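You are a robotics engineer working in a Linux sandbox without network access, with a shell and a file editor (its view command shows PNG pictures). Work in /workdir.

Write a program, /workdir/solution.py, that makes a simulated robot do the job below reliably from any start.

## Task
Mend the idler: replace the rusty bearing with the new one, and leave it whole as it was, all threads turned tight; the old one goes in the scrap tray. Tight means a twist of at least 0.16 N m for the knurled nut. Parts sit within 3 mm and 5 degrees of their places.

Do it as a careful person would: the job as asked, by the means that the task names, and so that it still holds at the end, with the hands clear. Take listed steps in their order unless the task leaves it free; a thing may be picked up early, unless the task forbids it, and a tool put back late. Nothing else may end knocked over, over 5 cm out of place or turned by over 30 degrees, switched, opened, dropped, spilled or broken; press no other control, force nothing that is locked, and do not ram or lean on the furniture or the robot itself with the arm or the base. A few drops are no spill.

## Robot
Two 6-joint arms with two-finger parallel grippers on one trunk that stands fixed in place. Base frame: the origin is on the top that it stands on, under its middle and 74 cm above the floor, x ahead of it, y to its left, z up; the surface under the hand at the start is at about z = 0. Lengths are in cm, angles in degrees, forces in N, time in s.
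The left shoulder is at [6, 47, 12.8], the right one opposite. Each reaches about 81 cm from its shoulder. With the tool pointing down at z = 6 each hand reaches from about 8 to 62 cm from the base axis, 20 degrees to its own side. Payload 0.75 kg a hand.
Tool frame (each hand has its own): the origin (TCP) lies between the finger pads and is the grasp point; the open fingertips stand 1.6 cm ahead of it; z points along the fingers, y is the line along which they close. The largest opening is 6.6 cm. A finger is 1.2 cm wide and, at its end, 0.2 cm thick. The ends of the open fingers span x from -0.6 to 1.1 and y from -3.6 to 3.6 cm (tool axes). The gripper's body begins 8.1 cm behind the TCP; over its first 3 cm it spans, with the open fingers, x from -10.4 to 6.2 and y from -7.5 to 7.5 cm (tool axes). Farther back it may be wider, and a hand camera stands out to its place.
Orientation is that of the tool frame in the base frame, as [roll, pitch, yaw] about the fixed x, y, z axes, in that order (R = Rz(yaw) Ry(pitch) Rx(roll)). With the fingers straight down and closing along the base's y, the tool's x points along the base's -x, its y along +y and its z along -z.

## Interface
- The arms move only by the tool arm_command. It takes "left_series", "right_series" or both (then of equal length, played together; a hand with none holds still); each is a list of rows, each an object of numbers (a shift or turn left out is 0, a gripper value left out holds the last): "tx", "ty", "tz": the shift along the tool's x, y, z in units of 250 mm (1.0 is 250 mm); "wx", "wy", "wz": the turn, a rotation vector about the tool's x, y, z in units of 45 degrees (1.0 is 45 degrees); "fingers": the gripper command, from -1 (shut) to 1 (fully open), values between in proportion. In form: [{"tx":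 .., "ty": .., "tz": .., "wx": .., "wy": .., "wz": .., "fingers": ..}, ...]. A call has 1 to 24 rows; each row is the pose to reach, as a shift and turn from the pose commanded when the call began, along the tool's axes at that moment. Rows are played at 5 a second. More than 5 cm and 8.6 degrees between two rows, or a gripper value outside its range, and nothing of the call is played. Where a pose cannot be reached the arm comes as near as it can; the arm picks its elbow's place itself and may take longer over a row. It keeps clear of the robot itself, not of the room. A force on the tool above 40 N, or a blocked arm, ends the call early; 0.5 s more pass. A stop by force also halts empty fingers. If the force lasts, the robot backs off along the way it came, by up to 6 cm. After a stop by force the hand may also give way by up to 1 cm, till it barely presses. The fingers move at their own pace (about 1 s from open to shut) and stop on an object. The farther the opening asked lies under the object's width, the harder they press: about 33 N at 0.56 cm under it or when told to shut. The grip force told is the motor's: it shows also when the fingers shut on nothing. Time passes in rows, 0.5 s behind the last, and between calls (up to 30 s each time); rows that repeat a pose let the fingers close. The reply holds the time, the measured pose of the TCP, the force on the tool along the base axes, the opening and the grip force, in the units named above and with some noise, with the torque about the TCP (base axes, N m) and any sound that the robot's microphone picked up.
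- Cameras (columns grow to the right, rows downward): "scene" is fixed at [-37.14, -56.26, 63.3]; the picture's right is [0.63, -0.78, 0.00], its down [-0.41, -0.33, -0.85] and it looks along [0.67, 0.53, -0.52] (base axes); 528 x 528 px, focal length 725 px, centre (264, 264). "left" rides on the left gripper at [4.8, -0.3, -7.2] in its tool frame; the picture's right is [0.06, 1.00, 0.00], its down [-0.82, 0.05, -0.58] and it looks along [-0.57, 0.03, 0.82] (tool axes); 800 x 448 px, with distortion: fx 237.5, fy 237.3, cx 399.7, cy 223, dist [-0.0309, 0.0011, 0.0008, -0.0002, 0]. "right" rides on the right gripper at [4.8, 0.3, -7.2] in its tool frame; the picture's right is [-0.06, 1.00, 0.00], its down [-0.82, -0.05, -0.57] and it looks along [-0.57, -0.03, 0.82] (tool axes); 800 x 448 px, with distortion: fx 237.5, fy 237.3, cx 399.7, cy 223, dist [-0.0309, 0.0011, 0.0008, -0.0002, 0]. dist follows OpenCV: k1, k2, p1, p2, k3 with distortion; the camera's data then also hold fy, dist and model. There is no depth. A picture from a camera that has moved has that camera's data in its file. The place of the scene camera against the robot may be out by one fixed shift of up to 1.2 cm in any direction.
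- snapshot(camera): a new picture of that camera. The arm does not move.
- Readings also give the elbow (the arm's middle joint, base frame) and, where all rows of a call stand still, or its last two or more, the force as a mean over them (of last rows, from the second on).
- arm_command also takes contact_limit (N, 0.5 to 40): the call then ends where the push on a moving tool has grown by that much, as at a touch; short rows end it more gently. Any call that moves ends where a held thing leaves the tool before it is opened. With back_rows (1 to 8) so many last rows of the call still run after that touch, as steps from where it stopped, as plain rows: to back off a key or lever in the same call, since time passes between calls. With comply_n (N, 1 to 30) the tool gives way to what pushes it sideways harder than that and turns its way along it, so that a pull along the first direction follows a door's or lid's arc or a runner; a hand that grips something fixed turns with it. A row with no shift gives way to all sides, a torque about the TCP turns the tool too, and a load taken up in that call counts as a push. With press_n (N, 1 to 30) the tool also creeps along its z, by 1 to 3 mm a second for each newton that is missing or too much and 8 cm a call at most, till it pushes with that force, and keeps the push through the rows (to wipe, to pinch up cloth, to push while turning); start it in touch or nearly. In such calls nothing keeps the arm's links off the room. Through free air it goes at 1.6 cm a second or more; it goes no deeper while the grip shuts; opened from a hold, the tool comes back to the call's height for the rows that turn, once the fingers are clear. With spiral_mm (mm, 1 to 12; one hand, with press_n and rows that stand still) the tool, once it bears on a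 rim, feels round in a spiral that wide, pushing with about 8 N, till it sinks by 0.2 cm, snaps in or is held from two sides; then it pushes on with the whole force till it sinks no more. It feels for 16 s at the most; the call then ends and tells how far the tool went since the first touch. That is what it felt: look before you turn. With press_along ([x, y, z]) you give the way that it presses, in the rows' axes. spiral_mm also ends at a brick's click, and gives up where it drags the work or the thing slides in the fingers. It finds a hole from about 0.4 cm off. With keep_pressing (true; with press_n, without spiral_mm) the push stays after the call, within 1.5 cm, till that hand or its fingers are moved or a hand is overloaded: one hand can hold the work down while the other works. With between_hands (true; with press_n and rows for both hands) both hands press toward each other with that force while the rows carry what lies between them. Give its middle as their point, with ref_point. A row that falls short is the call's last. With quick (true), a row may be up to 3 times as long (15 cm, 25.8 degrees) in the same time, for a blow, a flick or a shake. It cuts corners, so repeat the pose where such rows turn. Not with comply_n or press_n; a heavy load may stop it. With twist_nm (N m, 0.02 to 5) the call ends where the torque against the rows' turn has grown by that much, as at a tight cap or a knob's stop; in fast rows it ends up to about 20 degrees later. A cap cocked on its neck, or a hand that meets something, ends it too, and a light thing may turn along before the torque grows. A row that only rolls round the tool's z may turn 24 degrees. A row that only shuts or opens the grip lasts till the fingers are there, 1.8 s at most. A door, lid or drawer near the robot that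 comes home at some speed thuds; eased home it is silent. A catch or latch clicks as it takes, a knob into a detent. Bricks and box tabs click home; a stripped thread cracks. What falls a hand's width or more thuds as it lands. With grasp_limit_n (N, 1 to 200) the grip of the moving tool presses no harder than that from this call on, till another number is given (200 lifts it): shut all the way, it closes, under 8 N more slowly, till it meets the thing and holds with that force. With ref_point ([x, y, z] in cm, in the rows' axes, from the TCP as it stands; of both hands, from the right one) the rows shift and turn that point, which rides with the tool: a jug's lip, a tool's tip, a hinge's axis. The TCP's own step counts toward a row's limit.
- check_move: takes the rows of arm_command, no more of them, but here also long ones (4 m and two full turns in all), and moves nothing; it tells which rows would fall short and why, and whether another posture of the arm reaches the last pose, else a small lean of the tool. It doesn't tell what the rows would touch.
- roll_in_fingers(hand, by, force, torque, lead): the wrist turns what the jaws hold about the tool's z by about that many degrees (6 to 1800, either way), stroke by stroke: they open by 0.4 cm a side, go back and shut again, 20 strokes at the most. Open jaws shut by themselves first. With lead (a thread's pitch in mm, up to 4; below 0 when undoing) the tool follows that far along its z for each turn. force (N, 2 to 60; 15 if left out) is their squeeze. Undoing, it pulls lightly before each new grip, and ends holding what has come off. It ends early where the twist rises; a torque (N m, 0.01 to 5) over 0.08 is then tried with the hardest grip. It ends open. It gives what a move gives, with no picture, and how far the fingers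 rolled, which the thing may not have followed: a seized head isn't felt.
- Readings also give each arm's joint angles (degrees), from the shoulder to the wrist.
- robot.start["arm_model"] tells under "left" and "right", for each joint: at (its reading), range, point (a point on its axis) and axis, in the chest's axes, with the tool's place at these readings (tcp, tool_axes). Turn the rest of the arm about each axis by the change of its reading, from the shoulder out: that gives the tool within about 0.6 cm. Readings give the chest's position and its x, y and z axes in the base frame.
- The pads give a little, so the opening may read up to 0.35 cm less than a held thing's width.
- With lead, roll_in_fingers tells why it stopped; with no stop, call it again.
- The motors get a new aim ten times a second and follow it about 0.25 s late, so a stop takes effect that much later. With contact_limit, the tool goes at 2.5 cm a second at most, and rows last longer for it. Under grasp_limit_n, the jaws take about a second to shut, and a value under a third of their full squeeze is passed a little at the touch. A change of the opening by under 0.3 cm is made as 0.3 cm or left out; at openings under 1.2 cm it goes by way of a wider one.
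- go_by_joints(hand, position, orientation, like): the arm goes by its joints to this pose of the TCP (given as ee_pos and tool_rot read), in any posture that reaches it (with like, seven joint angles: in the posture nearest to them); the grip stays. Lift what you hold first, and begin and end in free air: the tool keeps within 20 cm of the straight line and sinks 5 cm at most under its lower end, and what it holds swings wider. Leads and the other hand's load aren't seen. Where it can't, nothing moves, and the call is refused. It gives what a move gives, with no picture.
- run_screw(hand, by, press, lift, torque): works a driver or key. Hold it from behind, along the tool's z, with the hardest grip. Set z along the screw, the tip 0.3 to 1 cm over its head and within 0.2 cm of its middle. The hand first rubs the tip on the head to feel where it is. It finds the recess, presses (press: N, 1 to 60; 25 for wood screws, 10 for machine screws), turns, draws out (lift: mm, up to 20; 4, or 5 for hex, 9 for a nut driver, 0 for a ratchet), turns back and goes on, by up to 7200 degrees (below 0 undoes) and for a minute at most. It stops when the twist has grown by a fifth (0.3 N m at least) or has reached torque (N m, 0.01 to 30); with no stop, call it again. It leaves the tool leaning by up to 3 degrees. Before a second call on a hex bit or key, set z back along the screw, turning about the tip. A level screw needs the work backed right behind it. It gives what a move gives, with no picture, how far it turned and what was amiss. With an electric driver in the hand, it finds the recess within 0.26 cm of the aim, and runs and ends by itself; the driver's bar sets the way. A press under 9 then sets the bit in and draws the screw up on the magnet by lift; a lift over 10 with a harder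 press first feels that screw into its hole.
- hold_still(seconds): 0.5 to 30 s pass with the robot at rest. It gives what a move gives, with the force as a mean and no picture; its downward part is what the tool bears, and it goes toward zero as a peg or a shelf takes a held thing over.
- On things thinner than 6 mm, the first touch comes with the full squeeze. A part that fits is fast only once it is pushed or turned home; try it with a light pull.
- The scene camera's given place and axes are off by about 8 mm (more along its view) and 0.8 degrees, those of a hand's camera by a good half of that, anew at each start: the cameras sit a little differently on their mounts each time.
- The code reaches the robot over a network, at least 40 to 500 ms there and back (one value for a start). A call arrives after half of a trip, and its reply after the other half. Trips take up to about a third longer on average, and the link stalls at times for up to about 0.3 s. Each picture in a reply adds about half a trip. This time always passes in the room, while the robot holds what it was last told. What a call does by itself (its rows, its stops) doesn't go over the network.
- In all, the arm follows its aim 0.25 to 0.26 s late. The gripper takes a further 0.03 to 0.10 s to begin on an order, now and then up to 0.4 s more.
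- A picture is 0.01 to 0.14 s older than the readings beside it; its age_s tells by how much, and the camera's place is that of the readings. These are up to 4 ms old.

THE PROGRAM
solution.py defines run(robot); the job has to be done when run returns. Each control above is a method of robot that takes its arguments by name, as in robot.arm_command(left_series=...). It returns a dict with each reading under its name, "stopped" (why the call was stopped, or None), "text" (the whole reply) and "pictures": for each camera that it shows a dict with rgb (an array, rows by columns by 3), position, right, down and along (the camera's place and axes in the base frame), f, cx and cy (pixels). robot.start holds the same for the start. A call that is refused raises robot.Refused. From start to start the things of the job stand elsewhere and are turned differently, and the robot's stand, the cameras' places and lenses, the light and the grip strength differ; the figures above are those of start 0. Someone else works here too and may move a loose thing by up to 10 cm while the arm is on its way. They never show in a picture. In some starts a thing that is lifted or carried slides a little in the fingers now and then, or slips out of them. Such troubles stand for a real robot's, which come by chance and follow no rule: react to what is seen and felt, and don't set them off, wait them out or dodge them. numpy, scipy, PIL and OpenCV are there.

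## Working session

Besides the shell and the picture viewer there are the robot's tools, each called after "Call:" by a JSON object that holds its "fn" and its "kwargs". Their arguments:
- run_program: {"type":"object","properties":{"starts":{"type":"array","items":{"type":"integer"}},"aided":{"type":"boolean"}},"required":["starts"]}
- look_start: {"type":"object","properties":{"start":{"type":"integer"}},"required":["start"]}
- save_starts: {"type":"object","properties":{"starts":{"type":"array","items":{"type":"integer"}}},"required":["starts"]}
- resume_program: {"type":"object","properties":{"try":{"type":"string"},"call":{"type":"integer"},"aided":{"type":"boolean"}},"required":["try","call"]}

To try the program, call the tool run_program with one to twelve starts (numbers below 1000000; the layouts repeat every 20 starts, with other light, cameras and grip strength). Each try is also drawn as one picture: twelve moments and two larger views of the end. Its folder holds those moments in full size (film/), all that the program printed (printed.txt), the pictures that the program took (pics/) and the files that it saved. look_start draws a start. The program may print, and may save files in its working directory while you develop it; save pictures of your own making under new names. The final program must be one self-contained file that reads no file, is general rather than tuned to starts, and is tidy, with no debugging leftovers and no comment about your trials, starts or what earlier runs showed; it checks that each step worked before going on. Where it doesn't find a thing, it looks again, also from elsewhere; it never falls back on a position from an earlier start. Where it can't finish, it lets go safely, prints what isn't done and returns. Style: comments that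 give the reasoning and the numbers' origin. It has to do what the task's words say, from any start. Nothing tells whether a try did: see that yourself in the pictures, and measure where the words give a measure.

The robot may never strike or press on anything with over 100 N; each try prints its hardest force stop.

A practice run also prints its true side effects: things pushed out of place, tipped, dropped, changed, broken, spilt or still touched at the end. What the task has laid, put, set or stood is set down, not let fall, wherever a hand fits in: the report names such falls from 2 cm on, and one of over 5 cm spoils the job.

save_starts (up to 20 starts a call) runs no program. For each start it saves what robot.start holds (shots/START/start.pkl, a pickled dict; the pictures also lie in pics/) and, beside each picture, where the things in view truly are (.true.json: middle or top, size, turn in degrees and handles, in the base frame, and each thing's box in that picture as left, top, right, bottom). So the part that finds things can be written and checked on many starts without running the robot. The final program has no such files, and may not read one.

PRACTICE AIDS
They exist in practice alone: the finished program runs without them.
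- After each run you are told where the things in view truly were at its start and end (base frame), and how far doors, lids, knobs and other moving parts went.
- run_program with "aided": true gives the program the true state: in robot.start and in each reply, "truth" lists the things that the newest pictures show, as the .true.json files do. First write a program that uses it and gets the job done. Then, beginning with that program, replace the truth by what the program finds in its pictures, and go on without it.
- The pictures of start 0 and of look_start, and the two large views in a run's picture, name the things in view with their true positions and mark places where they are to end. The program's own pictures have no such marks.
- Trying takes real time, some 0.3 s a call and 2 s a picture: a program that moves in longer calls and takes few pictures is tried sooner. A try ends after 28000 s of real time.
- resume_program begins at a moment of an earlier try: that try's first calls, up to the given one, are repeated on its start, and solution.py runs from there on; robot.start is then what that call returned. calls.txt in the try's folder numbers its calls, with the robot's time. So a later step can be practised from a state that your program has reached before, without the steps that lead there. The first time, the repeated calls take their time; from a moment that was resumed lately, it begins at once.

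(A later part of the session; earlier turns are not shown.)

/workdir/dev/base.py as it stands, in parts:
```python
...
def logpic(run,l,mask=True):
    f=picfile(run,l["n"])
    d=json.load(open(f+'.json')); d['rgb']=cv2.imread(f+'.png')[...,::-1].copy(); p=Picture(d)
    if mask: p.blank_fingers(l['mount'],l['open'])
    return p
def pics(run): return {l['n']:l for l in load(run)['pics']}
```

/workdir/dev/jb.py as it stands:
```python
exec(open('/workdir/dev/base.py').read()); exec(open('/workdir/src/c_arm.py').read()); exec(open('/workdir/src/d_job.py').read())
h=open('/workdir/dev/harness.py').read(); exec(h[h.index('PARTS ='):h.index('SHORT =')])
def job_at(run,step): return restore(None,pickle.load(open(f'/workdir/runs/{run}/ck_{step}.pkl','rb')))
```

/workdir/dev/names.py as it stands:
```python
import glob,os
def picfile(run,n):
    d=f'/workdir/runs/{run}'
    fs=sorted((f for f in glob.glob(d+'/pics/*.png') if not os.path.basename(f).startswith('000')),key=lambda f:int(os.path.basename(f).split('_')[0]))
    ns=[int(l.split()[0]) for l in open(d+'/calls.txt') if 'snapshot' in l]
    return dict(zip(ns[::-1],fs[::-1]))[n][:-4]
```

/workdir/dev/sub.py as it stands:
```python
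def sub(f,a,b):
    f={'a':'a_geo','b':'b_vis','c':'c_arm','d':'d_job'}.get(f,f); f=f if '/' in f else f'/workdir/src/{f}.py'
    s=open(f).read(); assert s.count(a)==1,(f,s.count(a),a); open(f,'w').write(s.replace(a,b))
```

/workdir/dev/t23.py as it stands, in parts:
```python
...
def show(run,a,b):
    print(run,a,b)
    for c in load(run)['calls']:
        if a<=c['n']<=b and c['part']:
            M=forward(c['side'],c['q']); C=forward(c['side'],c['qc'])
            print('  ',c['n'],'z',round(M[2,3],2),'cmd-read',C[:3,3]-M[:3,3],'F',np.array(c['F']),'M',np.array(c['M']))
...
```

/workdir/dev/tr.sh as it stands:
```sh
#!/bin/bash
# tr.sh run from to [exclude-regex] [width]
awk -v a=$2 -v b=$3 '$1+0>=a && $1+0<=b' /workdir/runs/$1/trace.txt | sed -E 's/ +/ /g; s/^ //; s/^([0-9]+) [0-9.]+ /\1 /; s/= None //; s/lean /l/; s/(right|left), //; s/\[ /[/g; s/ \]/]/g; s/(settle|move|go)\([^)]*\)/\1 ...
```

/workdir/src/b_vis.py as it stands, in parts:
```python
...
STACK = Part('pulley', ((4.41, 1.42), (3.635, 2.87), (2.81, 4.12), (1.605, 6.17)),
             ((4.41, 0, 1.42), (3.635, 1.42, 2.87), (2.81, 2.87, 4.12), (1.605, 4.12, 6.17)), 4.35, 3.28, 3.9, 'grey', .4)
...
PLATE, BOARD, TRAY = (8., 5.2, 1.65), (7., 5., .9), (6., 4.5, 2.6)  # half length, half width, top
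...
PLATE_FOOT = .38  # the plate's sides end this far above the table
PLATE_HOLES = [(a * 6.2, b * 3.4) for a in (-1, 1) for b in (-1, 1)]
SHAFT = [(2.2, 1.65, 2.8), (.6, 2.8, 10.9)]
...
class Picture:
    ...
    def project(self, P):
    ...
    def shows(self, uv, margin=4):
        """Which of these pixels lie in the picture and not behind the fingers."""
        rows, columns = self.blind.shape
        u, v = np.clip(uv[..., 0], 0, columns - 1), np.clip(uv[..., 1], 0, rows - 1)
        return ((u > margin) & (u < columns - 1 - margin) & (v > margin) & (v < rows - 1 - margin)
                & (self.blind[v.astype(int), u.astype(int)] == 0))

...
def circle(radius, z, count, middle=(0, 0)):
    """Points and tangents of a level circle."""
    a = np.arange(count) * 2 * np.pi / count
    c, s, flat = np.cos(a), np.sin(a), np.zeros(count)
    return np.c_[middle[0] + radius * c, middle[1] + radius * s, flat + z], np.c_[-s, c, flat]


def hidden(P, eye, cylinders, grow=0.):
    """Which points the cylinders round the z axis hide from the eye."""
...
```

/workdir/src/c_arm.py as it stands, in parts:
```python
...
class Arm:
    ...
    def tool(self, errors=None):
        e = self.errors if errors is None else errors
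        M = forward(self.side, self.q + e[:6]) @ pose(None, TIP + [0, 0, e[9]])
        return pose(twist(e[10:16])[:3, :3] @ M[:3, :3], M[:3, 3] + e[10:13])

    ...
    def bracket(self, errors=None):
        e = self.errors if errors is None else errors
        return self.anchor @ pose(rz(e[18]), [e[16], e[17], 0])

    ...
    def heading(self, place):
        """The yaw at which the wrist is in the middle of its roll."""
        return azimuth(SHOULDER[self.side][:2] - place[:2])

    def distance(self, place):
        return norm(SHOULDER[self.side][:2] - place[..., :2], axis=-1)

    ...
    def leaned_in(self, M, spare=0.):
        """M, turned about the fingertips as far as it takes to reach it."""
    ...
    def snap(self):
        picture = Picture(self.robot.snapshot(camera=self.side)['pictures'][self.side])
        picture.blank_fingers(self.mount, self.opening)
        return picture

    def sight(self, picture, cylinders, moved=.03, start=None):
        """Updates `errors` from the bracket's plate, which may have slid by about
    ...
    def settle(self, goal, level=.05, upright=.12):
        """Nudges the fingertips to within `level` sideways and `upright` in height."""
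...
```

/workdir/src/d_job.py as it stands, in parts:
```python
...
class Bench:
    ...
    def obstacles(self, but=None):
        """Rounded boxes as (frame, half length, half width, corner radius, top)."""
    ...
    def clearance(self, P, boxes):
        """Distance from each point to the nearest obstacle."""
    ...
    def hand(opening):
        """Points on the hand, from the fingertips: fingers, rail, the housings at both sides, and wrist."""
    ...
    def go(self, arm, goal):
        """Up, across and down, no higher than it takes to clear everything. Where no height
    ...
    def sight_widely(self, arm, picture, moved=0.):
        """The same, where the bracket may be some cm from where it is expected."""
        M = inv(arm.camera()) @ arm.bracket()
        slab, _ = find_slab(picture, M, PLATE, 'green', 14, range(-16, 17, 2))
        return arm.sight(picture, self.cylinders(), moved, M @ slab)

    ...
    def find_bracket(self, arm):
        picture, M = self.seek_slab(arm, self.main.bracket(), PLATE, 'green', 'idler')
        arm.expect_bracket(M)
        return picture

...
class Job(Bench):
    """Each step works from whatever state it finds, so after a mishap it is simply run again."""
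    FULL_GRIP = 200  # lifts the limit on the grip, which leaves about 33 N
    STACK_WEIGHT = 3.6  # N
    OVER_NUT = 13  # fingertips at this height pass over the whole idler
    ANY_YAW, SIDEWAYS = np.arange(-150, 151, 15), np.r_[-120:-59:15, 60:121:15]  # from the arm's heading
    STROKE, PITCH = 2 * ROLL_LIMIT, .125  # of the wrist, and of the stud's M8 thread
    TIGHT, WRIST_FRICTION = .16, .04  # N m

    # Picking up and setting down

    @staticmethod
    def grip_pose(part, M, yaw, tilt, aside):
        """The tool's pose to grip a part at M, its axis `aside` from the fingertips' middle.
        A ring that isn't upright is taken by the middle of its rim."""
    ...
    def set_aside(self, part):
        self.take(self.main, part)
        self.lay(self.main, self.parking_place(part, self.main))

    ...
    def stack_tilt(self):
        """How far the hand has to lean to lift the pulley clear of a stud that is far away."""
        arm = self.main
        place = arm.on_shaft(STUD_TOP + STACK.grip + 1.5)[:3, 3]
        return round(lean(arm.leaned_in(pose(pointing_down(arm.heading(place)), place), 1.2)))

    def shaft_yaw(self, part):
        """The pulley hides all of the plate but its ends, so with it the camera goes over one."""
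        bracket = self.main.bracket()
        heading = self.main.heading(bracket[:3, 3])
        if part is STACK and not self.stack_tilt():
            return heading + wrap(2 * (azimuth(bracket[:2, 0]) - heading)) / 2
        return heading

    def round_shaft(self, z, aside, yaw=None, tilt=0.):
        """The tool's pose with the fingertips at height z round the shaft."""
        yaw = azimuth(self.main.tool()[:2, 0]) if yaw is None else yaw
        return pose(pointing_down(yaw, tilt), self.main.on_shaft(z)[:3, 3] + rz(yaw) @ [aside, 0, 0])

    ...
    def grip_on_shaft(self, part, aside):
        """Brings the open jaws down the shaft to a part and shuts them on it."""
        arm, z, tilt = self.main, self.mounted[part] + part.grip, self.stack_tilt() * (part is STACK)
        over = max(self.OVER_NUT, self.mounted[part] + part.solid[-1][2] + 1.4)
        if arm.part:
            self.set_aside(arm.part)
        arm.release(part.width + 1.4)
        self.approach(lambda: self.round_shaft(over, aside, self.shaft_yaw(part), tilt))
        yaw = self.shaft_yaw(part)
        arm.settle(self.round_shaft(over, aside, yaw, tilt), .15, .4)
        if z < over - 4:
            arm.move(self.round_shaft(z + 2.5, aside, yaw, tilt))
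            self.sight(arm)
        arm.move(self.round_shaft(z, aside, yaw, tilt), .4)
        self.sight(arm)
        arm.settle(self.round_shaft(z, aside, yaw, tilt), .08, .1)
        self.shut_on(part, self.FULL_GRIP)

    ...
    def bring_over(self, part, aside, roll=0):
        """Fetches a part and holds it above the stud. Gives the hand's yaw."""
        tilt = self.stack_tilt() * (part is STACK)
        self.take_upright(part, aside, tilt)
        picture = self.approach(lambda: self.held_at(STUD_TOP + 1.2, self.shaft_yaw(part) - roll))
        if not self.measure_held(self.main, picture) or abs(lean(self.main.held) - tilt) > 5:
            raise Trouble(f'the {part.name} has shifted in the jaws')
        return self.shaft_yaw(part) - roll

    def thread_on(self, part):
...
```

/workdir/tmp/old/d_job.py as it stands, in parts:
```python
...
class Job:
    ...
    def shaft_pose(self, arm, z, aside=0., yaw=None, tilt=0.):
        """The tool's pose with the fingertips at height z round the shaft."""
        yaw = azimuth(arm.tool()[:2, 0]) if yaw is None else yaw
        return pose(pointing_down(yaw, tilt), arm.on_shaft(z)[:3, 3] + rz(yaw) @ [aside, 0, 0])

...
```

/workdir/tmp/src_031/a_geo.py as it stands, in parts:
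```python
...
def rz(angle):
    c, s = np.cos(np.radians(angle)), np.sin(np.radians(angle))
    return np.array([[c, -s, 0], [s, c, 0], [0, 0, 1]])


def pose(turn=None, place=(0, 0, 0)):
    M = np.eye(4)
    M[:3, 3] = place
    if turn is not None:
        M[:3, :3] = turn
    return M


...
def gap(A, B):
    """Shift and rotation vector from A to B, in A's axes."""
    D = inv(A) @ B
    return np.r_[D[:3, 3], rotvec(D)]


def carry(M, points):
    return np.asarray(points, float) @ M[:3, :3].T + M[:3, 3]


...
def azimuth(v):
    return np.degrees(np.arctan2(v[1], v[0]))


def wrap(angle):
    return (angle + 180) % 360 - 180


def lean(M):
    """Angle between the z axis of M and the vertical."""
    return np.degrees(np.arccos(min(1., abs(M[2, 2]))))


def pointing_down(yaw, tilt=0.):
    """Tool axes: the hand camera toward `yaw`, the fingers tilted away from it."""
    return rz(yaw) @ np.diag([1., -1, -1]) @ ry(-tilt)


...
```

View /workdir/tmp/a.png

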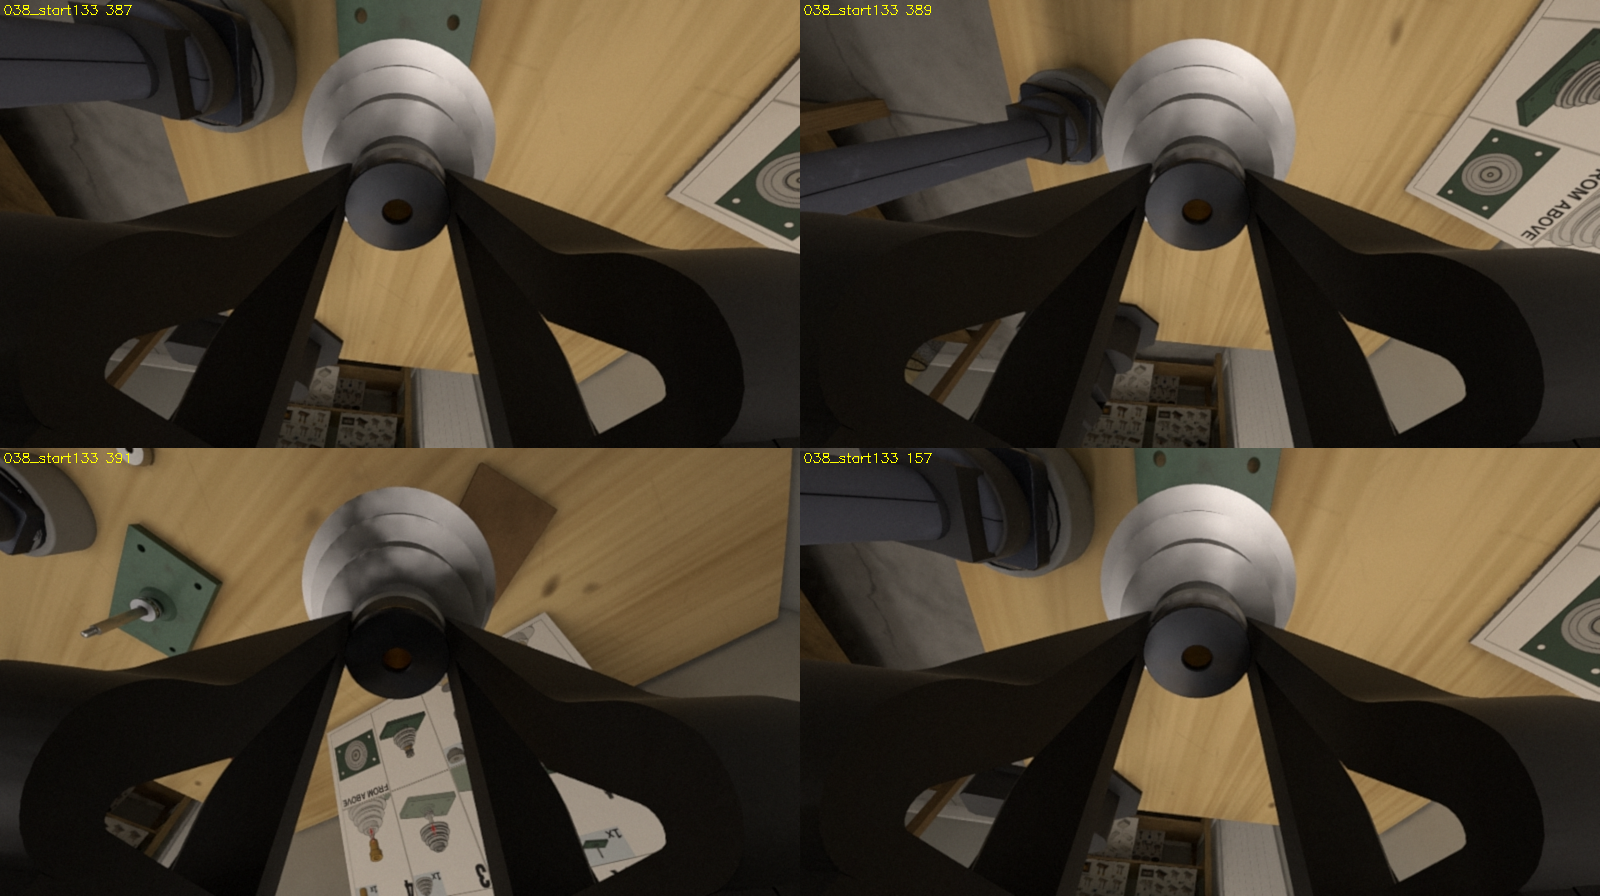

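```bash
cd /workdir && cat > dev/t48.py <<'E'
exec(open('/workdir/dev/base.py').read())
import os
def due(p,M,cyl):
    eye=inv(M)[:3,3]; P=[]
    for k in range(4):
        out,half=PLATE[k%2],PLATE[1-k%2]; normal,along=rz(90*k).T[:2]
        z=PLATE_FOOT if eye@normal>out else PLATE[2]
        s=np.arange(.4-half,half-.39,.3); P.append(normal*out+s[:,None]*along+[0,0,z])
    cl=lambda P,g:~hidden(P,eye,cyl,g)&p.shows(p.project(carry(M,P)))
    return [int(cl(x,.25).sum()) for x in P],sum(cl(circle(.44,PLATE[2],8,h)[0],.15).all() for h in PLATE_HOLES)
for run in sorted(os.listdir('runs')):
    if not any(run.startswith(a) for a in sys.argv[1:]): continue
    try: P=pics(run)
    except Exception as e: continue
    res=[]
    for n,l in P.items():
        if l['part'] and 'pulley' in str(l['part']) and l['B'] is not None:
            H=l['tool']@l['held']
            if norm((H-l['B'])[:2,3])<.6 and H[2,3]>11:
                p=logpic(run,l); z=H[2,3]
                d,h=due(p,inv(l['cam'])@l['B'],SHAFT+[(r,z+a,z+b) for r,a,b in STACK.solid])
                res.append(f"{n}:z{z:.1f} {sum(d)}/{h}")
    print(run,'  '.join(res))
E
python3 dev/t48.py 038 037 036 035 031 030
```

```text
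030_start100 140:z11.1 31/2  142:z11.3 27/2  144:z11.6 27/2  146:z11.9 26/2  148:z12.1 26/2  343:z12.1 63/2  345:z11.2 41/2
030_start101 146:z11.4 47/2  148:z11.5 50/2  150:z11.7 49/2  152:z11.8 48/2  154:z12.2 47/2  356:z12.0 66/2  358:z11.1 61/2
030_start105 
030_start107 140:z11.8 64/2  142:z11.9 64/2  144:z12.0 64/2  146:z12.2 64/2  361:z12.3 66/2  363:z11.5 67/2  365:z11.3 67/2
030_start110 248:z11.6 59/2  250:z11.6 56/2  252:z11.7 55/2
030_start112 141:z11.3 67/2  143:z11.3 67/2  145:z11.3 67/2  147:z11.7 67/2  149:z12.1 67/2  327:z12.0 68/2  329:z11.2 68/2
030_start114 133:z11.8 65/2  135:z11.9 62/2  137:z12.0 65/2
030_start116 153:z11.1 26/2  155:z11.3 26/2  157:z11.7 25/2  159:z12.0 23/2  360:z12.3 55/2  362:z11.5 38/2
030_start117 136:z11.5 28/2  138:z11.6 27/2  140:z11.9 26/2  142:z12.0 27/2  380:z12.0 44/2  382:z11.2 47/2
030_start118 197:z11.3 70/2  199:z11.7 70/2  201:z12.1 69/2  402:z11.9 71/2  404:z11.1 70/2
030_start119 163:z11.3 46/2  165:z11.6 47/2  167:z11.6 34/2  169:z11.8 34/2  171:z12.0 36/2  350:z12.1 63/2  352:z11.1 56/2
030_start123 183:z11.5 66/2  185:z11.5 66/2  187:z11.8 66/2  189:z12.1 59/2  369:z12.2 68/2  371:z11.4 68/2  373:z11.1 69/2
031_start105 156:z12.1 19/0  383:z11.8 26/0
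031_start110 161:z11.5 65/2  163:z11.7 59/2  165:z11.8 62/2  167:z12.0 54/2  169:z12.0 54/2  417:z12.0 68/2  419:z11.0 51/2
031_start114 136:z11.2 57/2  138:z11.8 60/2  140:z11.8 61/2  142:z12.0 59/2  340:z12.2 67/2  342:z11.4 69/2
031_start118 162:z11.5 70/2  164:z11.7 69/2  166:z11.7 70/2  400:z11.8 71/2  402:z11.1 70/2
031_start122 158:z11.0 27/2  160:z11.6 26/2  162:z11.6 26/2  164:z11.6 25/2  166:z11.7 26/2  375:z12.4 42/2  377:z11.4 30/2  383:z11.2 31/2
031_start123 138:z11.4 66/2  140:z11.6 66/2  142:z11.8 66/2  144:z11.9 66/2  389:z12.3 68/2  391:z11.3 69/2  393:z11.1 69/2  397:z11.4 70/2
031_start125 184:z11.7 31/0  186:z12.0 29/0  188:z12.1 29/0  390:z12.1 34/1  392:z11.6 32/1  395:z11.3 33/1
031_start126 145:z11.6 33/2  147:z11.6 32/2  149:z11.8 31/2  151:z11.8 32/2  357:z12.2 32/2  359:z11.3 35/2
031_start128 137:z11.2 31/2  139:z11.5 32/2  141:z11.8 27/2  143:z12.1 27/2  337:z12.0 29/2  339:z11.4 29/2
031_start129 136:z11.4 66/2  138:z11.8 66/2  140:z11.8 66/2  142:z12.0 66/2  351:z12.1 70/2  353:z11.4 70/2  359:z11.2 70/2
031_start131 154:z11.2 23/2  156:z11.5 22/2  158:z11.6 20/2  160:z11.7 20/2  162:z12.0 19/1  352:z12.3 26/2  354:z11.4 26/2
031_start135 145:z11.2 61/2  147:z11.4 62/2  149:z11.6 43/2  151:z11.9 46/2  153:z12.1 42/2  371:z11.9 67/2
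035_start105 
036_start126 
037_start126 
038_start120 133:z11.1 24/2  135:z11.5 23/2  137:z11.5 22/2  139:z11.7 23/2  141:z11.8 22/2  342:z12.2 34/2  344:z11.3 26/2
038_start121 153:z11.3 37/2  155:z11.5 39/2  157:z11.8 39/2  159:z11.9 35/2  161:z12.3 34/2  366:z12.0 52/2  368:z11.1 39/2
038_start124 149:z11.3 28/2  151:z11.6 37/2  153:z11.8 35/2  155:z12.1 30/2  509:z12.2 62/2  511:z11.0 44/2  516:z11.2 39/2
038_start127 142:z11.4 68/2  144:z11.8 68/2  146:z11.8 68/2  148:z12.0 68/2  396:z12.2 70/2  398:z11.4 71/2
038_start130 151:z11.6 20/2  153:z11.7 21/2  390:z12.1 29/2  395:z11.2 25/2
038_start132 149:z11.3 26/2  151:z11.5 26/2  153:z11.8 25/2  155:z12.0 23/2  351:z12.1 52/2  355:z11.2 29/2
038_start133 149:z11.1 18/2  151:z11.5 18/2  153:z11.5 18/2  155:z11.8 17/2  157:z11.8 16/1  387:z12.0 20/2  418:z11.7 19/2  449:z11.8 19/1  480:z11.8 19/1  511:z11.9 18/1
038_start134 164:z11.2 58/2  166:z12.0 63/2  355:z12.2 67/2  357:z11.4 68/2
038_start136 139:z11.4 67/2  141:z11.4 67/2  143:z11.6 67/2  145:z11.8 66/2  147:z11.9 67/2  149:z12.0 67/2  370:z12.1 68/2  372:z11.1 69/2
038_start137 148:z11.1 64/2  150:z11.4 64/2  152:z11.7 64/2  154:z11.8 64/2  380:z12.1 67/2  382:z11.2 67/2
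038_start145 166:z11.7 29/0  168:z11.9 29/0  170:z12.2 27/0  410:z11.9 34/1  412:z11.1 32/1
038_start165 173:z11.4 32/1  175:z12.1 31/1  376:z11.9 41/1
```

```bash
cd /workdir && cat > dev/t49.py <<'E'
exec(open('/workdir/dev/t48.py').read().split('for run in')[0])
for run in sorted(os.listdir('runs')):
    if not any(run.startswith(a) for a in sys.argv[1:]): continue
    try: P=pics(run)
    except Exception as e: continue
    ls=[l for n,l in P.items() if l['part'] and 'pulley' in str(l['part']) and l['B'] is not None and norm((l['tool']@l['held']-l['B'])[:2,3])<.6 and (l['tool']@l['held'])[2,3]>11]
    if not ls: continue
    l=ls[-1]; p=logpic(run,l); H=l['tool']@l['held']
    C=inv(H)@l['cam']; a=azimuth(C[:2,3]); C=pose(rz(-a))@C
    out=[]
    for z in 12.1,10.1,4:
        r=[]
        for yaw in range(0,91,15):
            d,h=due(p,inv(pose(None,[0,0,z])@C)@pose(rz(yaw)),SHAFT+[(r_,z+a_,z+b) for r_,a_,b in STACK.solid]); r.append(f'{d[0]+d[2]}+{d[1]+d[3]}/{h}')
        out.append(' '.join(f'{x:8}' for x in r))
    print(run[-3:],C[:3,3].round(1),'|'.join(out))
E
python3 dev/t49.py 038 031
```

```text
105 [ 5.9  0.  11.9] 0+28/0   0+28/1   9+27/1   18+38/1  30+39/0  39+37/2  38+51/2 |0+28/0   0+28/1   9+27/1   20+45/1  32+40/0  43+37/2  42+51/2 |0+30/0   0+35/1   12+48/1  28+50/2  42+46/2  55+46/3  65+51/2 
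110 [ 5.5 -0.  14. ] 33+36/2  21+34/2  24+33/2  30+43/2  39+54/1  46+51/2  40+51/2 |0+37/2   18+34/2  23+34/2  31+48/2  40+54/1  48+53/2  46+51/2 |3+38/2   11+45/1  20+57/1  35+57/2  47+57/3  58+58/3  63+51/3 
114 [ 5.3 -0.  13.9] 33+35/2  28+34/2  28+33/2  34+42/2  40+55/1  45+51/2  38+51/2 |33+35/2  25+33/2  27+33/2  34+45/2  42+57/1  47+53/2  46+51/2 |3+40/2   17+44/2  23+55/2  42+59/3  49+60/3  57+51/3  58+51/2 
118 [ 5.8  0.  13.7] 33+38/2  33+38/2  33+38/2  35+56/2  40+56/1  46+51/2  40+51/2 |33+38/2  33+38/2  33+39/2  37+60/2  42+57/1  48+53/2  46+51/2 |33+42/2  26+47/2  30+64/2  42+64/3  51+64/3  58+61/3  66+51/4 
122 [ 4.7 -0.  13. ] 0+31/2   17+28/2  22+25/2  26+25/1  36+43/1  36+51/1  32+51/2 |0+30/2   14+27/2  20+26/2  28+31/2  37+50/1  45+52/2  38+51/2 |2+33/2   3+33/1   15+42/1  25+54/2  39+54/3  52+53/3  56+51/2 
123 [ 5.5  0.  13.4] 33+36/2  31+36/2  29+36/2  34+44/2  40+55/1  45+51/2  38+51/2 |33+37/2  27+36/2  27+35/2  34+50/2  42+56/1  47+53/2  44+51/2 |0+41/2   16+43/2  23+56/2  36+59/3  48+59/3  57+58/3  62+51/2 
125 [ 6.3  0.  13.2] 0+33/0   0+33/1   13+32/1  23+49/1  34+43/1  46+44/2  44+51/2 |0+33/0   0+33/1   13+32/1  24+49/1  36+44/1  48+45/2  48+51/2 |0+35/0   0+42/1   16+57/1  32+53/2  45+50/2  58+53/3  65+51/2 
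126 [ 4.6  0.  12.8] 11+30/2  18+27/2  22+25/2  26+25/1  36+38/1  35+51/1  30+51/2 |0+30/2   14+28/2  20+24/2  28+28/2  37+45/1  45+52/1  38+51/2 |0+33/1   1+35/1   14+46/1  28+55/2  41+53/3  53+51/3  58+51/2 
128 [ 4.7 -0.  12.9] 0+30/2   14+28/2  21+25/2  25+24/1  35+40/1  35+51/1  32+51/2 |0+29/2   10+27/2  19+26/1  27+30/2  36+49/1  45+52/2  38+51/2 |2+33/1   0+35/1   13+47/1  28+54/2  41+52/3  54+51/3  59+51/2 
129 [ 5.7 -0.  12.9] 33+37/2  33+38/2  31+37/2  35+48/2  40+55/1  45+51/2  38+51/2 |33+37/2  30+38/2  29+37/2  34+54/2  41+56/1  47+52/2  44+51/2 |3+41/2   19+45/2  27+57/2  39+60/3  51+61/3  59+60/3  64+51/2 
131 [ 4.3 -0.  12.2] 0+27/2   15+23/2  21+20/2  26+19/1  35+28/1  29+51/1  28+51/2 |0+27/2   12+24/1  19+22/1  27+23/1  36+33/1  44+51/1  34+51/2 |0+29/0   2+31/1   14+42/1  29+51/2  41+51/3  54+47/3  57+51/2 
135 [ 5.2 -0.  13. ] 33+34/2  28+34/2  27+32/2  31+37/2  39+54/1  41+51/2  36+51/2 |33+35/2  24+34/2  25+32/2  32+40/2  41+56/1  46+52/2  42+51/2 |0+39/2   12+40/2  21+52/1  35+57/3  47+57/3  57+58/3  62+51/2 
120 [ 4.   0.  13.2] 0+26/2   17+22/2  22+19/2  27+19/1  36+28/1  31+38/1  28+43/2 |0+27/2   14+23/1  20+21/1  28+24/1  37+32/1  45+44/1  36+51/2 |9+31/0   11+35/1  19+39/1  32+49/1  38+55/3  51+48/3  51+51/2 
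121 [ 4.8  0.  12.8] 11+31/2  20+28/2  24+26/2  28+27/1  38+53/1  36+51/1  32+51/2 |0+31/2   17+28/2  22+26/2  30+33/2  39+52/1  45+52/2  38+51/2 |1+34/2   8+38/1   19+47/1  33+55/2  46+54/3  57+54/3  60+51/2 
124 [ 4.7 -0.  13.4] 22+31/2  21+29/2  24+26/2  29+29/1  38+46/1  38+51/1  32+51/2 |0+32/2   18+29/2  23+27/2  30+33/2  40+53/1  46+52/2  40+51/2 |5+34/2   10+41/1  17+48/1  37+55/2  43+56/3  55+52/3  56+51/2 
127 [ 5.7 -0.  13.8] 33+37/2  30+38/2  29+37/2  33+53/2  40+56/1  46+51/2  40+51/2 |33+37/2  27+38/2  27+37/2  34+58/2  42+57/1  48+53/2  48+51/2 |0+42/2   17+46/2  25+61/2  37+60/3  49+60/3  58+59/3  64+51/3 
130 [ 4.2 -0.  12.7] 0+25/2   8+23/2   18+20/1  23+18/1  32+25/1  29+41/1  28+51/2 |0+26/2   3+24/2   16+21/1  24+23/0  33+30/1  43+45/1  34+51/2 |4+29/1   1+30/1   9+38/1   23+49/1  35+52/2  47+42/3  52+51/2 
132 [ 4.7 -0.  12.2] 0+30/2   14+28/2  20+24/2  25+23/1  34+41/1  33+51/1  30+51/2 |0+29/2   10+27/2  19+24/1  26+28/2  36+48/1  45+51/1  36+51/2 |0+33/1   0+36/1   13+46/1  29+54/2  42+52/3  55+53/3  61+51/2 
133 [ 4.  -0.  12.2] 0+21/2   4+18/1   15+15/1  22+12/0  30+16/1  26+30/1  24+37/0 |0+21/1   0+20/1   14+17/1  21+17/0  32+22/1  42+32/1  30+43/2 |2+25/0   0+27/1   8+37/1   23+43/2  36+48/2  49+38/3  55+51/2 
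134 [ 5.2  0.  13.7] 33+35/2  28+34/2  27+32/2  32+39/2  40+55/1  45+51/2  36+51/2 |33+35/2  24+34/2  25+32/2  32+43/2  42+55/1  47+53/2  44+51/2 |1+40/2   13+41/2  19+54/1  33+59/3  45+58/3  56+57/3  60+51/2 
136 [ 5.5  0.  13.3] 33+37/2  32+36/2  31+37/2  35+46/2  40+55/1  45+51/2  38+51/2 |33+37/2  29+37/2  29+35/2  36+51/2  42+56/1  47+53/2  44+51/2 |9+41/2   19+43/2  25+56/2  38+60/3  50+62/3  57+60/3  64+51/2 
137 [ 5.2 -0.  13.3] 33+34/2  29+34/2  29+32/2  33+38/2  39+55/1  44+51/2  36+51/2 |33+35/2  26+34/2  27+32/2  34+42/2  41+56/1  47+52/2  42+51/2 |2+39/2   16+41/2  24+52/2  36+58/3  48+60/3  58+55/3  61+51/3 
145 [ 6.4 -0.  12.7] 0+32/0   0+32/1   9+32/1   19+48/1  31+42/1  43+38/2  42+51/2 |0+32/0   0+32/1   9+32/1   21+48/1  32+43/1  44+40/2  46+51/2 |0+34/0   0+41/1   13+57/1  30+52/2  43+49/2  56+49/3  66+52/2 
165 [ 6.6  0.  12.7] 0+36/1   0+37/1   13+35/1  23+50/1  34+46/2  46+44/2  44+51/2 |0+36/1   0+36/1   13+35/1  24+51/1  36+46/2  47+46/2  48+51/2 |0+36/1   0+44/1   17+59/1  32+54/2  44+52/2  57+54/3  66+53/2 
```

```bash
cd /workdir && cat > dev/t50.py <<'E'
exec(open('/workdir/dev/jb.py').read())
import os
seen={}
for run in sorted(os.listdir('runs'))[::-1]:
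    if not os.path.exists(f'runs/{run}/ck_stackoff.pkl'): continue
    try: k=int(run.split('start')[1])%20
    except: continue
    if k in seen: continue
    try: job=job_at(run,'stackoff'); job.walls
    except Exception as e: continue
    seen[k]=run,job
for k in sorted(seen):
    run,job=seen[k]; arm=job.main; B=arm.bracket(); h=arm.heading(B[:3,3])
    rel=wrap(2*(azimuth(B[:2,1])-h))/2
    boxes=[b for b in job.obstacles() if norm(b[0][:2,3]-B[:2,3])>.1]
    P=job.hand(4.7)
    r=[min(job.clearance(carry(job.round_shaft(z,.2,h+d),P),boxes).min() for z in (8.2,12,16.5)) for d in range(-90,91,30)]
    print(k,run,arm.side,B[:2,3].round(),'dist',arm.distance(B[:3,3]).round(),'side normal rel heading',round(rel),'tilt',job.stack_tilt(),np.round(r,1))
E
python3 dev/t50.py
```

```text
0 038_start120 right [23. -8.] dist 43.0 side normal rel heading 64 tilt 0 [11.8 11.8 10.5 10.8 10.4  8.9  7.7]
1 038_start121 left [20.  5.] dist 44.0 side normal rel heading 30 tilt 0 [4.8 5.8 7.1 7.5 7.2 8.5 8.8]
2 031_start122 right [20. -6.] dist 43.0 side normal rel heading 87 tilt 0 [8.5 8.2 6.7 7.2 6.9 4.9 4.8]
3 031_start123 left [22.  8.] dist 42.0 side normal rel heading -78 tilt 0 [ 7.1  7.9  9.8 10.2  9.7 11.1 11.5]
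4 038_start124 left [21.  5.] dist 45.0 side normal rel heading 56 tilt 0 [5.  6.8 7.8 8.1 8.1 9.1 9.4]
5 038_start165 left [42.  4.] dist 56.0 side normal rel heading 83 tilt 9 [11.   9.9  9.9 10.4  7.4  6.9  8.4]
6 031_start126 left [24.  2.] dist 49.0 side normal rel heading 0 tilt 0 [ 6.9 10.   9.8  9.6 10.6 11.1 11. ]
7 038_start127 left [ 6. 20.] dist 27.0 side normal rel heading -63 tilt 0 [7.2 7.3 4.8 4.8 7.1 7.1 7.1]
8 031_start128 left [24. 18.] dist 34.0 side normal rel heading 17 tilt 0 [ 9.5 10.3 10.4  9.7  9.1  9.2  9.8]
9 031_start129 left [27. 17.] dist 37.0 side normal rel heading 71 tilt 0 [10.2  9.4  9.9  9.   6.9  6.4  7.9]
10 038_start130 left [28.  3.] dist 49.0 side normal rel heading 52 tilt 0 [11.3 11.3 12.5 13.9 12.2 11.2 11.5]
11 031_start131 left [24.  6.] dist 44.0 side normal rel heading 77 tilt 0 [ 7.7  9.5 10.5 10.8 10.8 11.9 11.6]
12 038_start132 left [29.  8.] dist 45.0 side normal rel heading 38 tilt 0 [11.3 11.4 11.3 11.9 10.1  9.4  9.9]
13 038_start133 left [14.  0.] dist 47.0 side normal rel heading -87 tilt 0 [3.2 3.7 2.2 2.4 2.4 2.7 2.7]
14 038_start134 left [12. 18.] dist 30.0 side normal rel heading 75 tilt 0 [7.7 5.  5.  8.1 7.9 7.8 8.7]
15 031_start135 left [14.  3.] dist 45.0 side normal rel heading 83 tilt 0 [3.5 4.5 2.6 2.9 2.3 2.7 2.7]
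16 038_start136 right [15. -5.] dist 43.0 side normal rel heading 56 tilt 0 [3.7 3.8 3.8 4.1 4.4 4.8 4.8]
17 038_start137 left [16.  8.] dist 40.0 side normal rel heading 51 tilt 0 [4.8 4.8 5.  4.8 4.8 5.1 5.6]
18 031_start118 right [24. -1.] dist 50.0 side normal rel heading 86 tilt 0 [11.4 11.3 11.5 10.3 10.7 11.1  7.8]
```

```bash
cd /workdir && python3 - <<'E'
exec(open('/workdir/dev/sub.py').read())
sub('d','''        return round(lean(arm.leaned_in(pose(pointing_down(arm.heading(place)), place), 1.2)))

    def shaft_yaw(self, part):
        """The pulley hides all of the plate but its ends, so with it the camera goes over one."""
        bracket = self.main.bracket()
        heading = self.main.heading(bracket[:3, 3])
        if part is STACK and not self.stack_tilt():
            return heading + wrap(2 * (azimuth(bracket[:2, 0]) - heading)) / 2
        return heading
''','''        tilt = lean(arm.leaned_in(pose(pointing_down(arm.heading(place)), place), 1.2))
        return round(tilt / np.cos(np.radians(self.LEANING_YAW)))

    def shaft_yaw(self, part):
        """The pulley hides most of the plate. With it the hand turns until the camera
        is within 25 degrees of a long side's middle, from where two corners show."""
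        bracket = self.main.bracket()
        heading = self.main.heading(bracket[:3, 3])
        side = wrap(2 * (azimuth(bracket[:2, 1]) - heading)) / 2
        limit = 0 if part is not STACK else self.LEANING_YAW if self.stack_tilt() else 90
        return heading + np.sign(side) * np.clip(abs(side) - 25, 0, limit)
''')
sub('d','''    STROKE, PITCH =''','''    LEANING_YAW = 30  # a hand that leans to gain reach turns no farther from that heading
    STROKE, PITCH =''')
sub('d','''        arm = self.main
        for _ in range(4):
            self.go(arm, goal())
            picture = arm.snap()
            if not self.sight(arm, .1, picture):
                self.sight_widely(arm, self.find_bracket(arm))
            elif norm(gap(arm.tool(), goal())[:3]) < 1:
                return picture
''','''        arm = self.main
        for _ in range(4):
            self.go(arm, goal())
            picture = arm.snap()
            if self.sight(arm, .1, picture):
                if norm(gap(arm.tool(), goal())[:3]) < 1:
                    return picture
            elif arm.part is STACK:  # it would hide the bracket from a search
                self.set_aside(STACK)
                self.sight_widely(arm, self.find_bracket(arm))
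                break
            else:
                self.sight_widely(arm, self.find_bracket(arm))
''')
sub('d','''        yaw = self.shaft_yaw(part)
        arm.settle(self.round_shaft(over''','''        yaw = azimuth(arm.tool()[:2, 0])
        arm.settle(self.round_shaft(over''')
sub('d','''        return self.shaft_yaw(part) - roll
''','''        return azimuth(self.main.tool()[:2, 0])
''')
E
grep -c "sighted False" runs/03[018]*/trace.txt | grep -v ":0"; for r in runs/03[018]*; do awk -v r=$r '/=====/{s=$NF} /sighted False/{c[s]++} END{for(k in c) printf "%s %s %d; ", substr(r,6),k,c[k]}' $r/trace.txt; done; cat src/a_geo.py
```

```text
runs/030_start105/trace.txt:5
runs/030_start116/trace.txt:1
runs/031_start105/trace.txt:7
runs/031_start131/trace.txt:8
runs/038_start120/trace.txt:9
runs/038_start124/trace.txt:1
runs/038_start130/trace.txt:9
runs/038_start132/trace.txt:1
runs/038_start133/trace.txt:17
runs/038_start136/trace.txt:1
runs/038_start165/trace.txt:1
030_start105 nutoff 5; 030_start116 stackoff 1; 031_start105 stackoff 7; 031_start131 stackoff 8; 038_start120 stackoff 7; 038_start120 stackon 2; 038_start124 nuton 1; 038_start130 stackoff 8; 038_start130 stackon 1; 038_start132 stackoff 1; 038_start133 stackoff 12; 038_start133 stackon 5; 038_start136 nuton 1; 038_start165 scrap 1; """Mend the idler: nut off, pulley stack off, swap the bearing, stack on, nut tight.

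The joints are soft and their readings are some degrees out, while the parts fit
the shaft to a fraction of a millimetre. So each arm calibrates itself on the
bracket's plate, seen by its hand camera, and measures every part it holds with
that same camera. Lengths are in cm, angles in degrees, poses are 4 x 4 matrices.
"""
from collections import namedtuple
from contextlib import suppress
from itertools import product

import cv2
import numpy as np
from numpy.linalg import inv, norm
from scipy.ndimage import distance_transform_edt, gaussian_filter1d
from scipy.spatial.transform import Rotation


class Trouble(Exception):
    """A step did not work."""


# ------------------------------------------------------------------ geometry

def rx(angle):
    c, s = np.cos(np.radians(angle)), np.sin(np.radians(angle))
    return np.array([[1, 0, 0], [0, c, -s], [0, s, c]])


def ry(angle):
    c, s = np.cos(np.radians(angle)), np.sin(np.radians(angle))
    return np.array([[c, 0, s], [0, 1, 0], [-s, 0, c]])


def rz(angle):
    c, s = np.cos(np.radians(angle)), np.sin(np.radians(angle))
    return np.array([[c, -s, 0], [s, c, 0], [0, 0, 1]])


def pose(turn=None, place=(0, 0, 0)):
    M = np.eye(4)
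    M[:3, 3] = place
    if turn is not None:
        M[:3, :3] = turn
    return M


def rotvec(M):
    return Rotation.from_matrix(M[:3, :3]).as_rotvec(degrees=True)


def twist(x):
    """The pose made of a shift x[:3] and a rotation vector x[3:]."""
    return pose(Rotation.from_rotvec(x[3:], degrees=True).as_matrix(), x[:3])


def gap(A, B):
    """Shift and rotation vector from A to B, in A's axes."""
    D = inv(A) @ B
    return np.r_[D[:3, 3], rotvec(D)]


def carry(M, points):
    return np.asarray(points, float) @ M[:3, :3].T + M[:3, 3]


def raised(M, dz):
    return pose(None, [0, 0, dz]) @ M


def at_height(M, z):
    return raised(M, z - M[2, 3])


def azimuth(v):
    return np.degrees(np.arctan2(v[1], v[0]))


def wrap(angle):
    return (angle + 180) % 360 - 180


def lean(M):
    """Angle between the z axis of M and the vertical."""
    return np.degrees(np.arccos(min(1., abs(M[2, 2]))))


def pointing_down(yaw, tilt=0.):
    """Tool axes: the hand camera toward `yaw`, the fingers tilted away from it."""
    return rz(yaw) @ np.diag([1., -1, -1]) @ ry(-tilt)


# ---------------------------------------------------------------- kinematics
# Link lengths are those of robot.start["arm_model"]. The upper arm has a kink.

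SHOULDER = {'left': np.array([6, 47, 12.8]), 'right': np.array([6, -47, 12.8])}
UPPER_ARM, KINK, FOREARM, HAND = 30.585, 11.227, 30.0, 19.98
ROLL_LIMIT = 166  # the wrist rolls to 170 either way


def links(side, q):
    frames = [pose(rz(q[0]), SHOULDER[side])]
    for step in (pose(ry(q[1])), pose(ry(q[2]), ry(KINK) @ [0, 0, UPPER_ARM]), pose(rz(q[3])),
                 pose(ry(q[4]), [0, 0, FOREARM]), pose(rz(q[5]), [0, 0, HAND])):
        frames.append(frames[-1] @ step)
    return frames


def forward(side, q):
    return links(side, q)[-1]


def jacobian(side, q):
    """Shift and turn of the TCP in base axes for one degree of each joint."""
    frames = links(side, q)
    J = np.zeros((6, 6))
    for i, (F, k) in enumerate(zip(frames, (2, 1, 1, 2, 1, 2))):
        J[:, i] = np.r_[np.radians(np.cross(F[:3, k], frames[-1][:3, 3] - F[:3, 3])), F[:3, k]]
    return J


def backward(side, M):
    """Joint angles, elbow up, that put the TCP at M."""
    wrist = M[:3, 3] - HAND * M[:3, 2] - SHOULDER[side]
    d = norm(wrist)

    def corner(a, b, opposite):
        return np.degrees(np.arccos(np.clip((a * a + b * b - opposite ** 2) / (2 * a * b), -1, 1)))

    q0 = azimuth(wrist)
    q1 = azimuth([wrist[2], norm(wrist[:2])]) - corner(UPPER_ARM, d, FOREARM) - KINK
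    q2 = 180 - corner(UPPER_ARM, FOREARM, d) + KINK
    W = (rz(q0) @ ry(q1 + q2)).T @ M[:3, :3]
    return np.array([q0, q1, q2, azimuth(W[:, 2]), np.degrees(np.arccos(W[2, 2])),
                     azimuth([-W[2, 0], W[2, 1]])])


def read_pose(reply, side):
    turn = Rotation.from_euler('xyz', reply[side + '_tool_rot'], degrees=True)
    return pose(turn.as_matrix(), reply[side + '_ee_pos'])
```

```bash
cd /workdir && grep -E "=====|STOPPED|TROUBLE|SOUND|DETOUR" runs/038_start124/trace.txt | cut -c1-160; dev/tr.sh 038_start124 505 635 "sighted|refit" 200 | grep -v " \. tip" | grep -vE "settle|move" | head -90
```

```text
   0    0.0  ===== survey
  32   78.0  ===== nutoff
 115  244.0  ===== stackoff
 156  301.5      TROUBLE the pulley slipped out of the left hand
 264  485.8      TROUBLE the pulley slipped out of the left hand
 264  485.8      STOPPED stopped in row 4 (left hand): the held thing left the tool; the commanded pose is now the measured one F [6.4, -6.4, 3.3]
 316  558.1  ===== scrap
 398  726.6  ===== newon
 478  873.0  ===== stackon
 553  971.2  TROUBLE the pulley is not down on its seat
 579 1006.8  TROUBLE the pulley is not down on its seat
 602 1038.0  TROUBLE the pulley is not down on its seat
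 627 1070.3  ===== nuton
 727 1273.3      STOPPED stopped in row 16 (left hand): the torque grew by the amount asked; the commanded pose is now the measured one F [-2.4, 7.2, -0.9]
 752 1306.3  ===== rest
505 TRUE step pulley [38.5, 16.0, 4.3] 0 0
505 TRUE flanged bush [38.5, 16.0, 6.3] 0 0
505 TRUE end washer [38.3, 15.8, 7.7] 0 0
505 measure_held(left) = True tip [16.43 10.63 6.13] l0.0 q5 -5 open 3.36 Mz -0.05 part [16.64 10.5 1.74]/0.5 held [-0.24 0.04 4.39]/0.5
505 < grasp = True tip [16.43 10.63 6.13] l0.0 q5 -5 open 3.36 Mz -0.05 part [16.64 10.5 1.74]/0.5 
505 < pick tip [16.43 10.63 6.13] l0.0 q5 -5 open 3.36 Mz -0.05 part [16.64 10.5 1.74]/0.5 
506 measure_held(left) = True tip [16.43 10.63 6.13] l0.0 q5 -5 open 3.36 Mz -0.05 part [16.64 10.5 1.74]/0.3 held [-0.24 0.04 4.39]/0.4
508 go tip [0.04 0.31 16.67] l0.2 q5 33 open 3.36 Mz 0.04 part [0.01 0.07 12.27]/0.2 
509 TRUE step pulley [22.0, 5.2, 14.8] 0 0
509 TRUE flanged bush [22.0, 5.3, 16.8] 0 0
509 TRUE end washer [21.8, 5.3, 18.2] 0 0
509 < approach = pic tip [0.01 0.32 16.61] l0.2 q5 33 open 3.36 Mz 0.04 part [-0.03 0.09 12.22]/0.2 
509 measure_held(pic) = True tip [0.01 0.32 16.61] l0.2 q5 33 open 3.36 Mz 0.04 part [-0.02 0.09 12.21]/0.4 held [-0.23 0.04 4.4]/0.5
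511 TRUE step pulley [22.2, 5.2, 13.6] 0 0
511 TRUE flanged bush [22.2, 5.2, 15.6] 0 0
511 TRUE end washer [21.9, 5.2, 17.1] 0 0
511 measure_held(pic) = True tip [0.18 0.26 15.43] l0.3 q5 32 open 3.36 Mz -0.04 part [0.14 -0. 11.04]/0.1 held [-0.23 0.04 4.39]/0.4
516 TRUE step pulley [22.0, 5.2, 13.8] 1 0
516 TRUE flanged bush [22.0, 5.2, 15.8] 1 0
516 TRUE end washer [21.8, 5.2, 17.2] 1 0
516 measure_held(pic) = True tip [0.01 0.26 15.59] l0.9 q5 33 open 3.36 Mz 0.03 part [-0.07 -0.01 11.19]/0.4 held [-0.23 0.04 4.4]/0.5
516 < hover tip [0.01 0.26 15.59] l0.9 q5 33 open 3.36 Mz 0.03 part [-0.07 -0.01 11.19]/0.4 
518 TRUE step pulley [22.1, 5.1, 12.9] 0 0
518 TRUE flanged bush [22.1, 5.1, 14.9] 0 0
518 TRUE end washer [21.9, 5.2, 16.3] 0 0
518 measure_held(pic) = True tip [0.14 0.21 14.71] l0.3 q5 32 open 3.36 Mz -0.01 part [0.1 -0.05 10.32]/0.1 held [-0.23 0.04 4.4]/0.4
523 TRUE step pulley [22.1, 5.1, 12.6] 0 0
523 TRUE flanged bush [22.1, 5.2, 14.6] 1 0
523 TRUE end washer [21.8, 5.2, 16.0] 1 0
523 measure_held(pic) = True tip [0.07 0.24 14.42] l0.4 q5 32 open 3.36 Mz 0.07 part [0.06 -0.03 10.03]/0.5 held [-0.23 0.04 4.4]/0.4
523 < hover tip [0.07 0.24 14.42] l0.4 q5 32 open 3.36 Mz 0.07 part [0.06 -0.03 10.03]/0.5 
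529 lower([21.33 4.73 13.59]/0.4) = False tip [0.01 0.24 13.74] l0.4 q5 32 open 3.36 Mz 0.03 part [-0.03 -0.01 9.34]/0.1 
531 TRUE step pulley [22.0, 5.1, 11.6] 0 0
531 TRUE flanged bush [22.0, 5.2, 13.6] 0 0
531 TRUE end washer [21.8, 5.2, 15.1] 0 0
533 TRUE step pulley [22.0, 5.2, 11.1] 0 0
533 TRUE flanged bush [22.0, 5.2, 13.1] 1 0
533 TRUE end washer [21.8, 5.2, 14.6] 1 0
535 TRUE step pulley [22.0, 5.2, 11.0] 0 0
535 TRUE flanged bush [22.0, 5.2, 13.0] 1 0
535 TRUE end washer [21.8, 5.2, 14.5] 1 0
537 TRUE step pulley [22.0, 5.2, 10.8] 0 0
537 TRUE flanged bush [22.0, 5.2, 12.8] 0 0
537 TRUE end washer [21.8, 5.2, 14.2] 0 0
537 < slide = 8.24 tip [0.03 0.28 12.63] l0.3 q5 32 open 3.36 Mz -0.01 part [-0. 0.03 8.24]/0.1 
539 TRUE step pulley [22.0, 5.2, 10.4] 0 0
539 TRUE flanged bush [22.0, 5.2, 12.4] 1 0
539 TRUE end washer [21.7, 5.2, 13.9] 1 0
541 TRUE step pulley [22.0, 5.1, 9.5] 0 0
541 TRUE flanged bush [22.0, 5.2, 11.5] 0 0
541 TRUE end washer [21.8, 5.2, 12.9] 0 0
543 TRUE step pulley [22.0, 5.2, 7.9] 0 0
543 TRUE flanged bush [22.0, 5.2, 9.9] 0 0
543 TRUE end washer [21.7, 5.2, 11.4] 0 0
545 TRUE step pulley [22.0, 5.1, 6.4] 0 0
545 TRUE flanged bush [22.0, 5.1, 8.4] 0 0
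545 TRUE end washer [21.8, 5.2, 10.7] 38 0
547 TRUE new bearing [22.0, 5.2, 3.4] 0 0
549 < slide = 3.88 tip [0.06 0.17 8.27] l0.9 q5 32 open 3.36 Mz 0.04 part [0.04 -0.13 3.88]/0.8 
553 height_on_shaft(pulley, 0.10) tip [0.01 0.05 13.16] l1.5 q5 32 open 4.45 Mz -0.07 
553 TROUBLE the pulley is not down on its seat
558 < recover tip [0.01 0.12 16.14] l1.4 q5 32 open 4.77 Mz 0.01 
560 go tip [0.03 0.29 12.94] l0.2 q5 32 open 4.77 Mz 0.03 
561 < approach = pic tip [0.06 0.28 12.9] l0.2 q5 32 open 4.77 Mz 0.03 
569 grip(pulley, [21.2 4.48 3.9]/0.0, 200) = True tip [0.06 0.25 8.14] l0.4 q5 32 open 3.36 Mz 0.05 part [0.03 -0.01 3.9]/0.4 
569 < grip_on_shaft tip [0.06 0.25 8.14] l0.4 q5 32 open 3.36 Mz 0.05 part [0.03 -0.01 3.9]/0.4 
575 < slide = 3.89 tip [0.07 0.23 8.13] l0.6 q5 32 open 3.36 Mz 0.07 part [0.05 -0.05 3.89]/0.7 
579 height_on_shaft(pulley, 0.10) tip [0.13 0.09 12.97] l0.8 q5 32 open 4.45 Mz -0.04 
579 TROUBLE the pulley is not down on its seat
584 < recover tip [0.11 0.06 15.94] l0.8 q5 32 open 4.77 Mz -0.03 
586 go tip [0.09 0.21 13.05] l0.5 q5 32 open 4.77 Mz 0.03 
587 < approach = pic tip [0.08 0.21 13.02] l0.5 q5 32 open 4.77 Mz 0.03 
592 grip(pulley, [21.19 4.45 3.9]/0.0, 200) = True tip [0.09 0.23 8.2] l0.2 q5 32 open 3.36 Mz 0.04 part [0.03 -0.01 3.9]/0.1 
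592 < grip_on_shaft tip [0.09 0.23 8.2] l0.2 q5 32 open 3.36 Mz 0.04 part [0.03 -0.01 3.9]/0.1 
598 < slide = 3.89 tip [0.07 0.22 8.19] l0.8 q5 32 open 3.36 Mz -0.03 part [0.04 -0.06 3.89]/0.7 
602 height_on_shaft(pulley, 0.10) tip [0.15 0.06 12.94] l1.1 q5 32 open 4.45 Mz -0.03 
602 TROUBLE the pulley is not down on its seat
607 < recover tip [0.15 0.04 15.96] l1.1 q5 32 open 4.77 Mz -0.04 
609 go tip [-0.04 0.29 13.06] l0.2 q5 32 open 4.77 Mz 0.04 
610 < approach = pic tip [-0.01 0.3 13.03] l0.2 q5 32 open 4.77 Mz 0.04 
616 grip(pulley, [21.19 4.43 3.9]/0.0, 200) = True tip [0.09 0.36 8.04] l0.1 q5 32 open 3.36 Mz -0.02 part [0.01 -0. 3.9]/0.1 
616 < grip_on_shaft tip [0.09 0.36 8.04] l0.1 q5 32 open 3.36 Mz -0.02 part [0.01 -0. 3.9]/0.1 
622 < slide = 3.94 tip [0.08 0.33 8.07] l0.6 q5 32 open 3.36 Mz 0.05 part [0.02 -0.06 3.94]/0.6 
626 TRUE end washer [22.0, 5.1, 9.9] 0 0
626 height_on_shaft(pulley, 0.10) = 3.90 tip [-0.01 0.29 12.99] l0.6 q5 32 open 4.45 Mz -0.01 
627 washer_offset(pic, [21.78 9.14 22.02]/35.6, [21.22 4.45 3.9]/0.0) = [-0.01 0. -0.08] tip [-0.01 0.29 12.99] l0.6 q5 32 open 4.45 Mz -0.01 
627 ===== nuton
629 go tip [-4.55 18.21 14.91] l0.3 q5 -1 open 4.96 Mz -0.05 
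630 spot() = [17.05 20.99 0.14]/1.6 
630 < search = [17.05 20.99 0.14]/1.6 tip [-4.55 18.21 14.91] l0.3 q5 -1 open 4.96 Mz -0.05 
```

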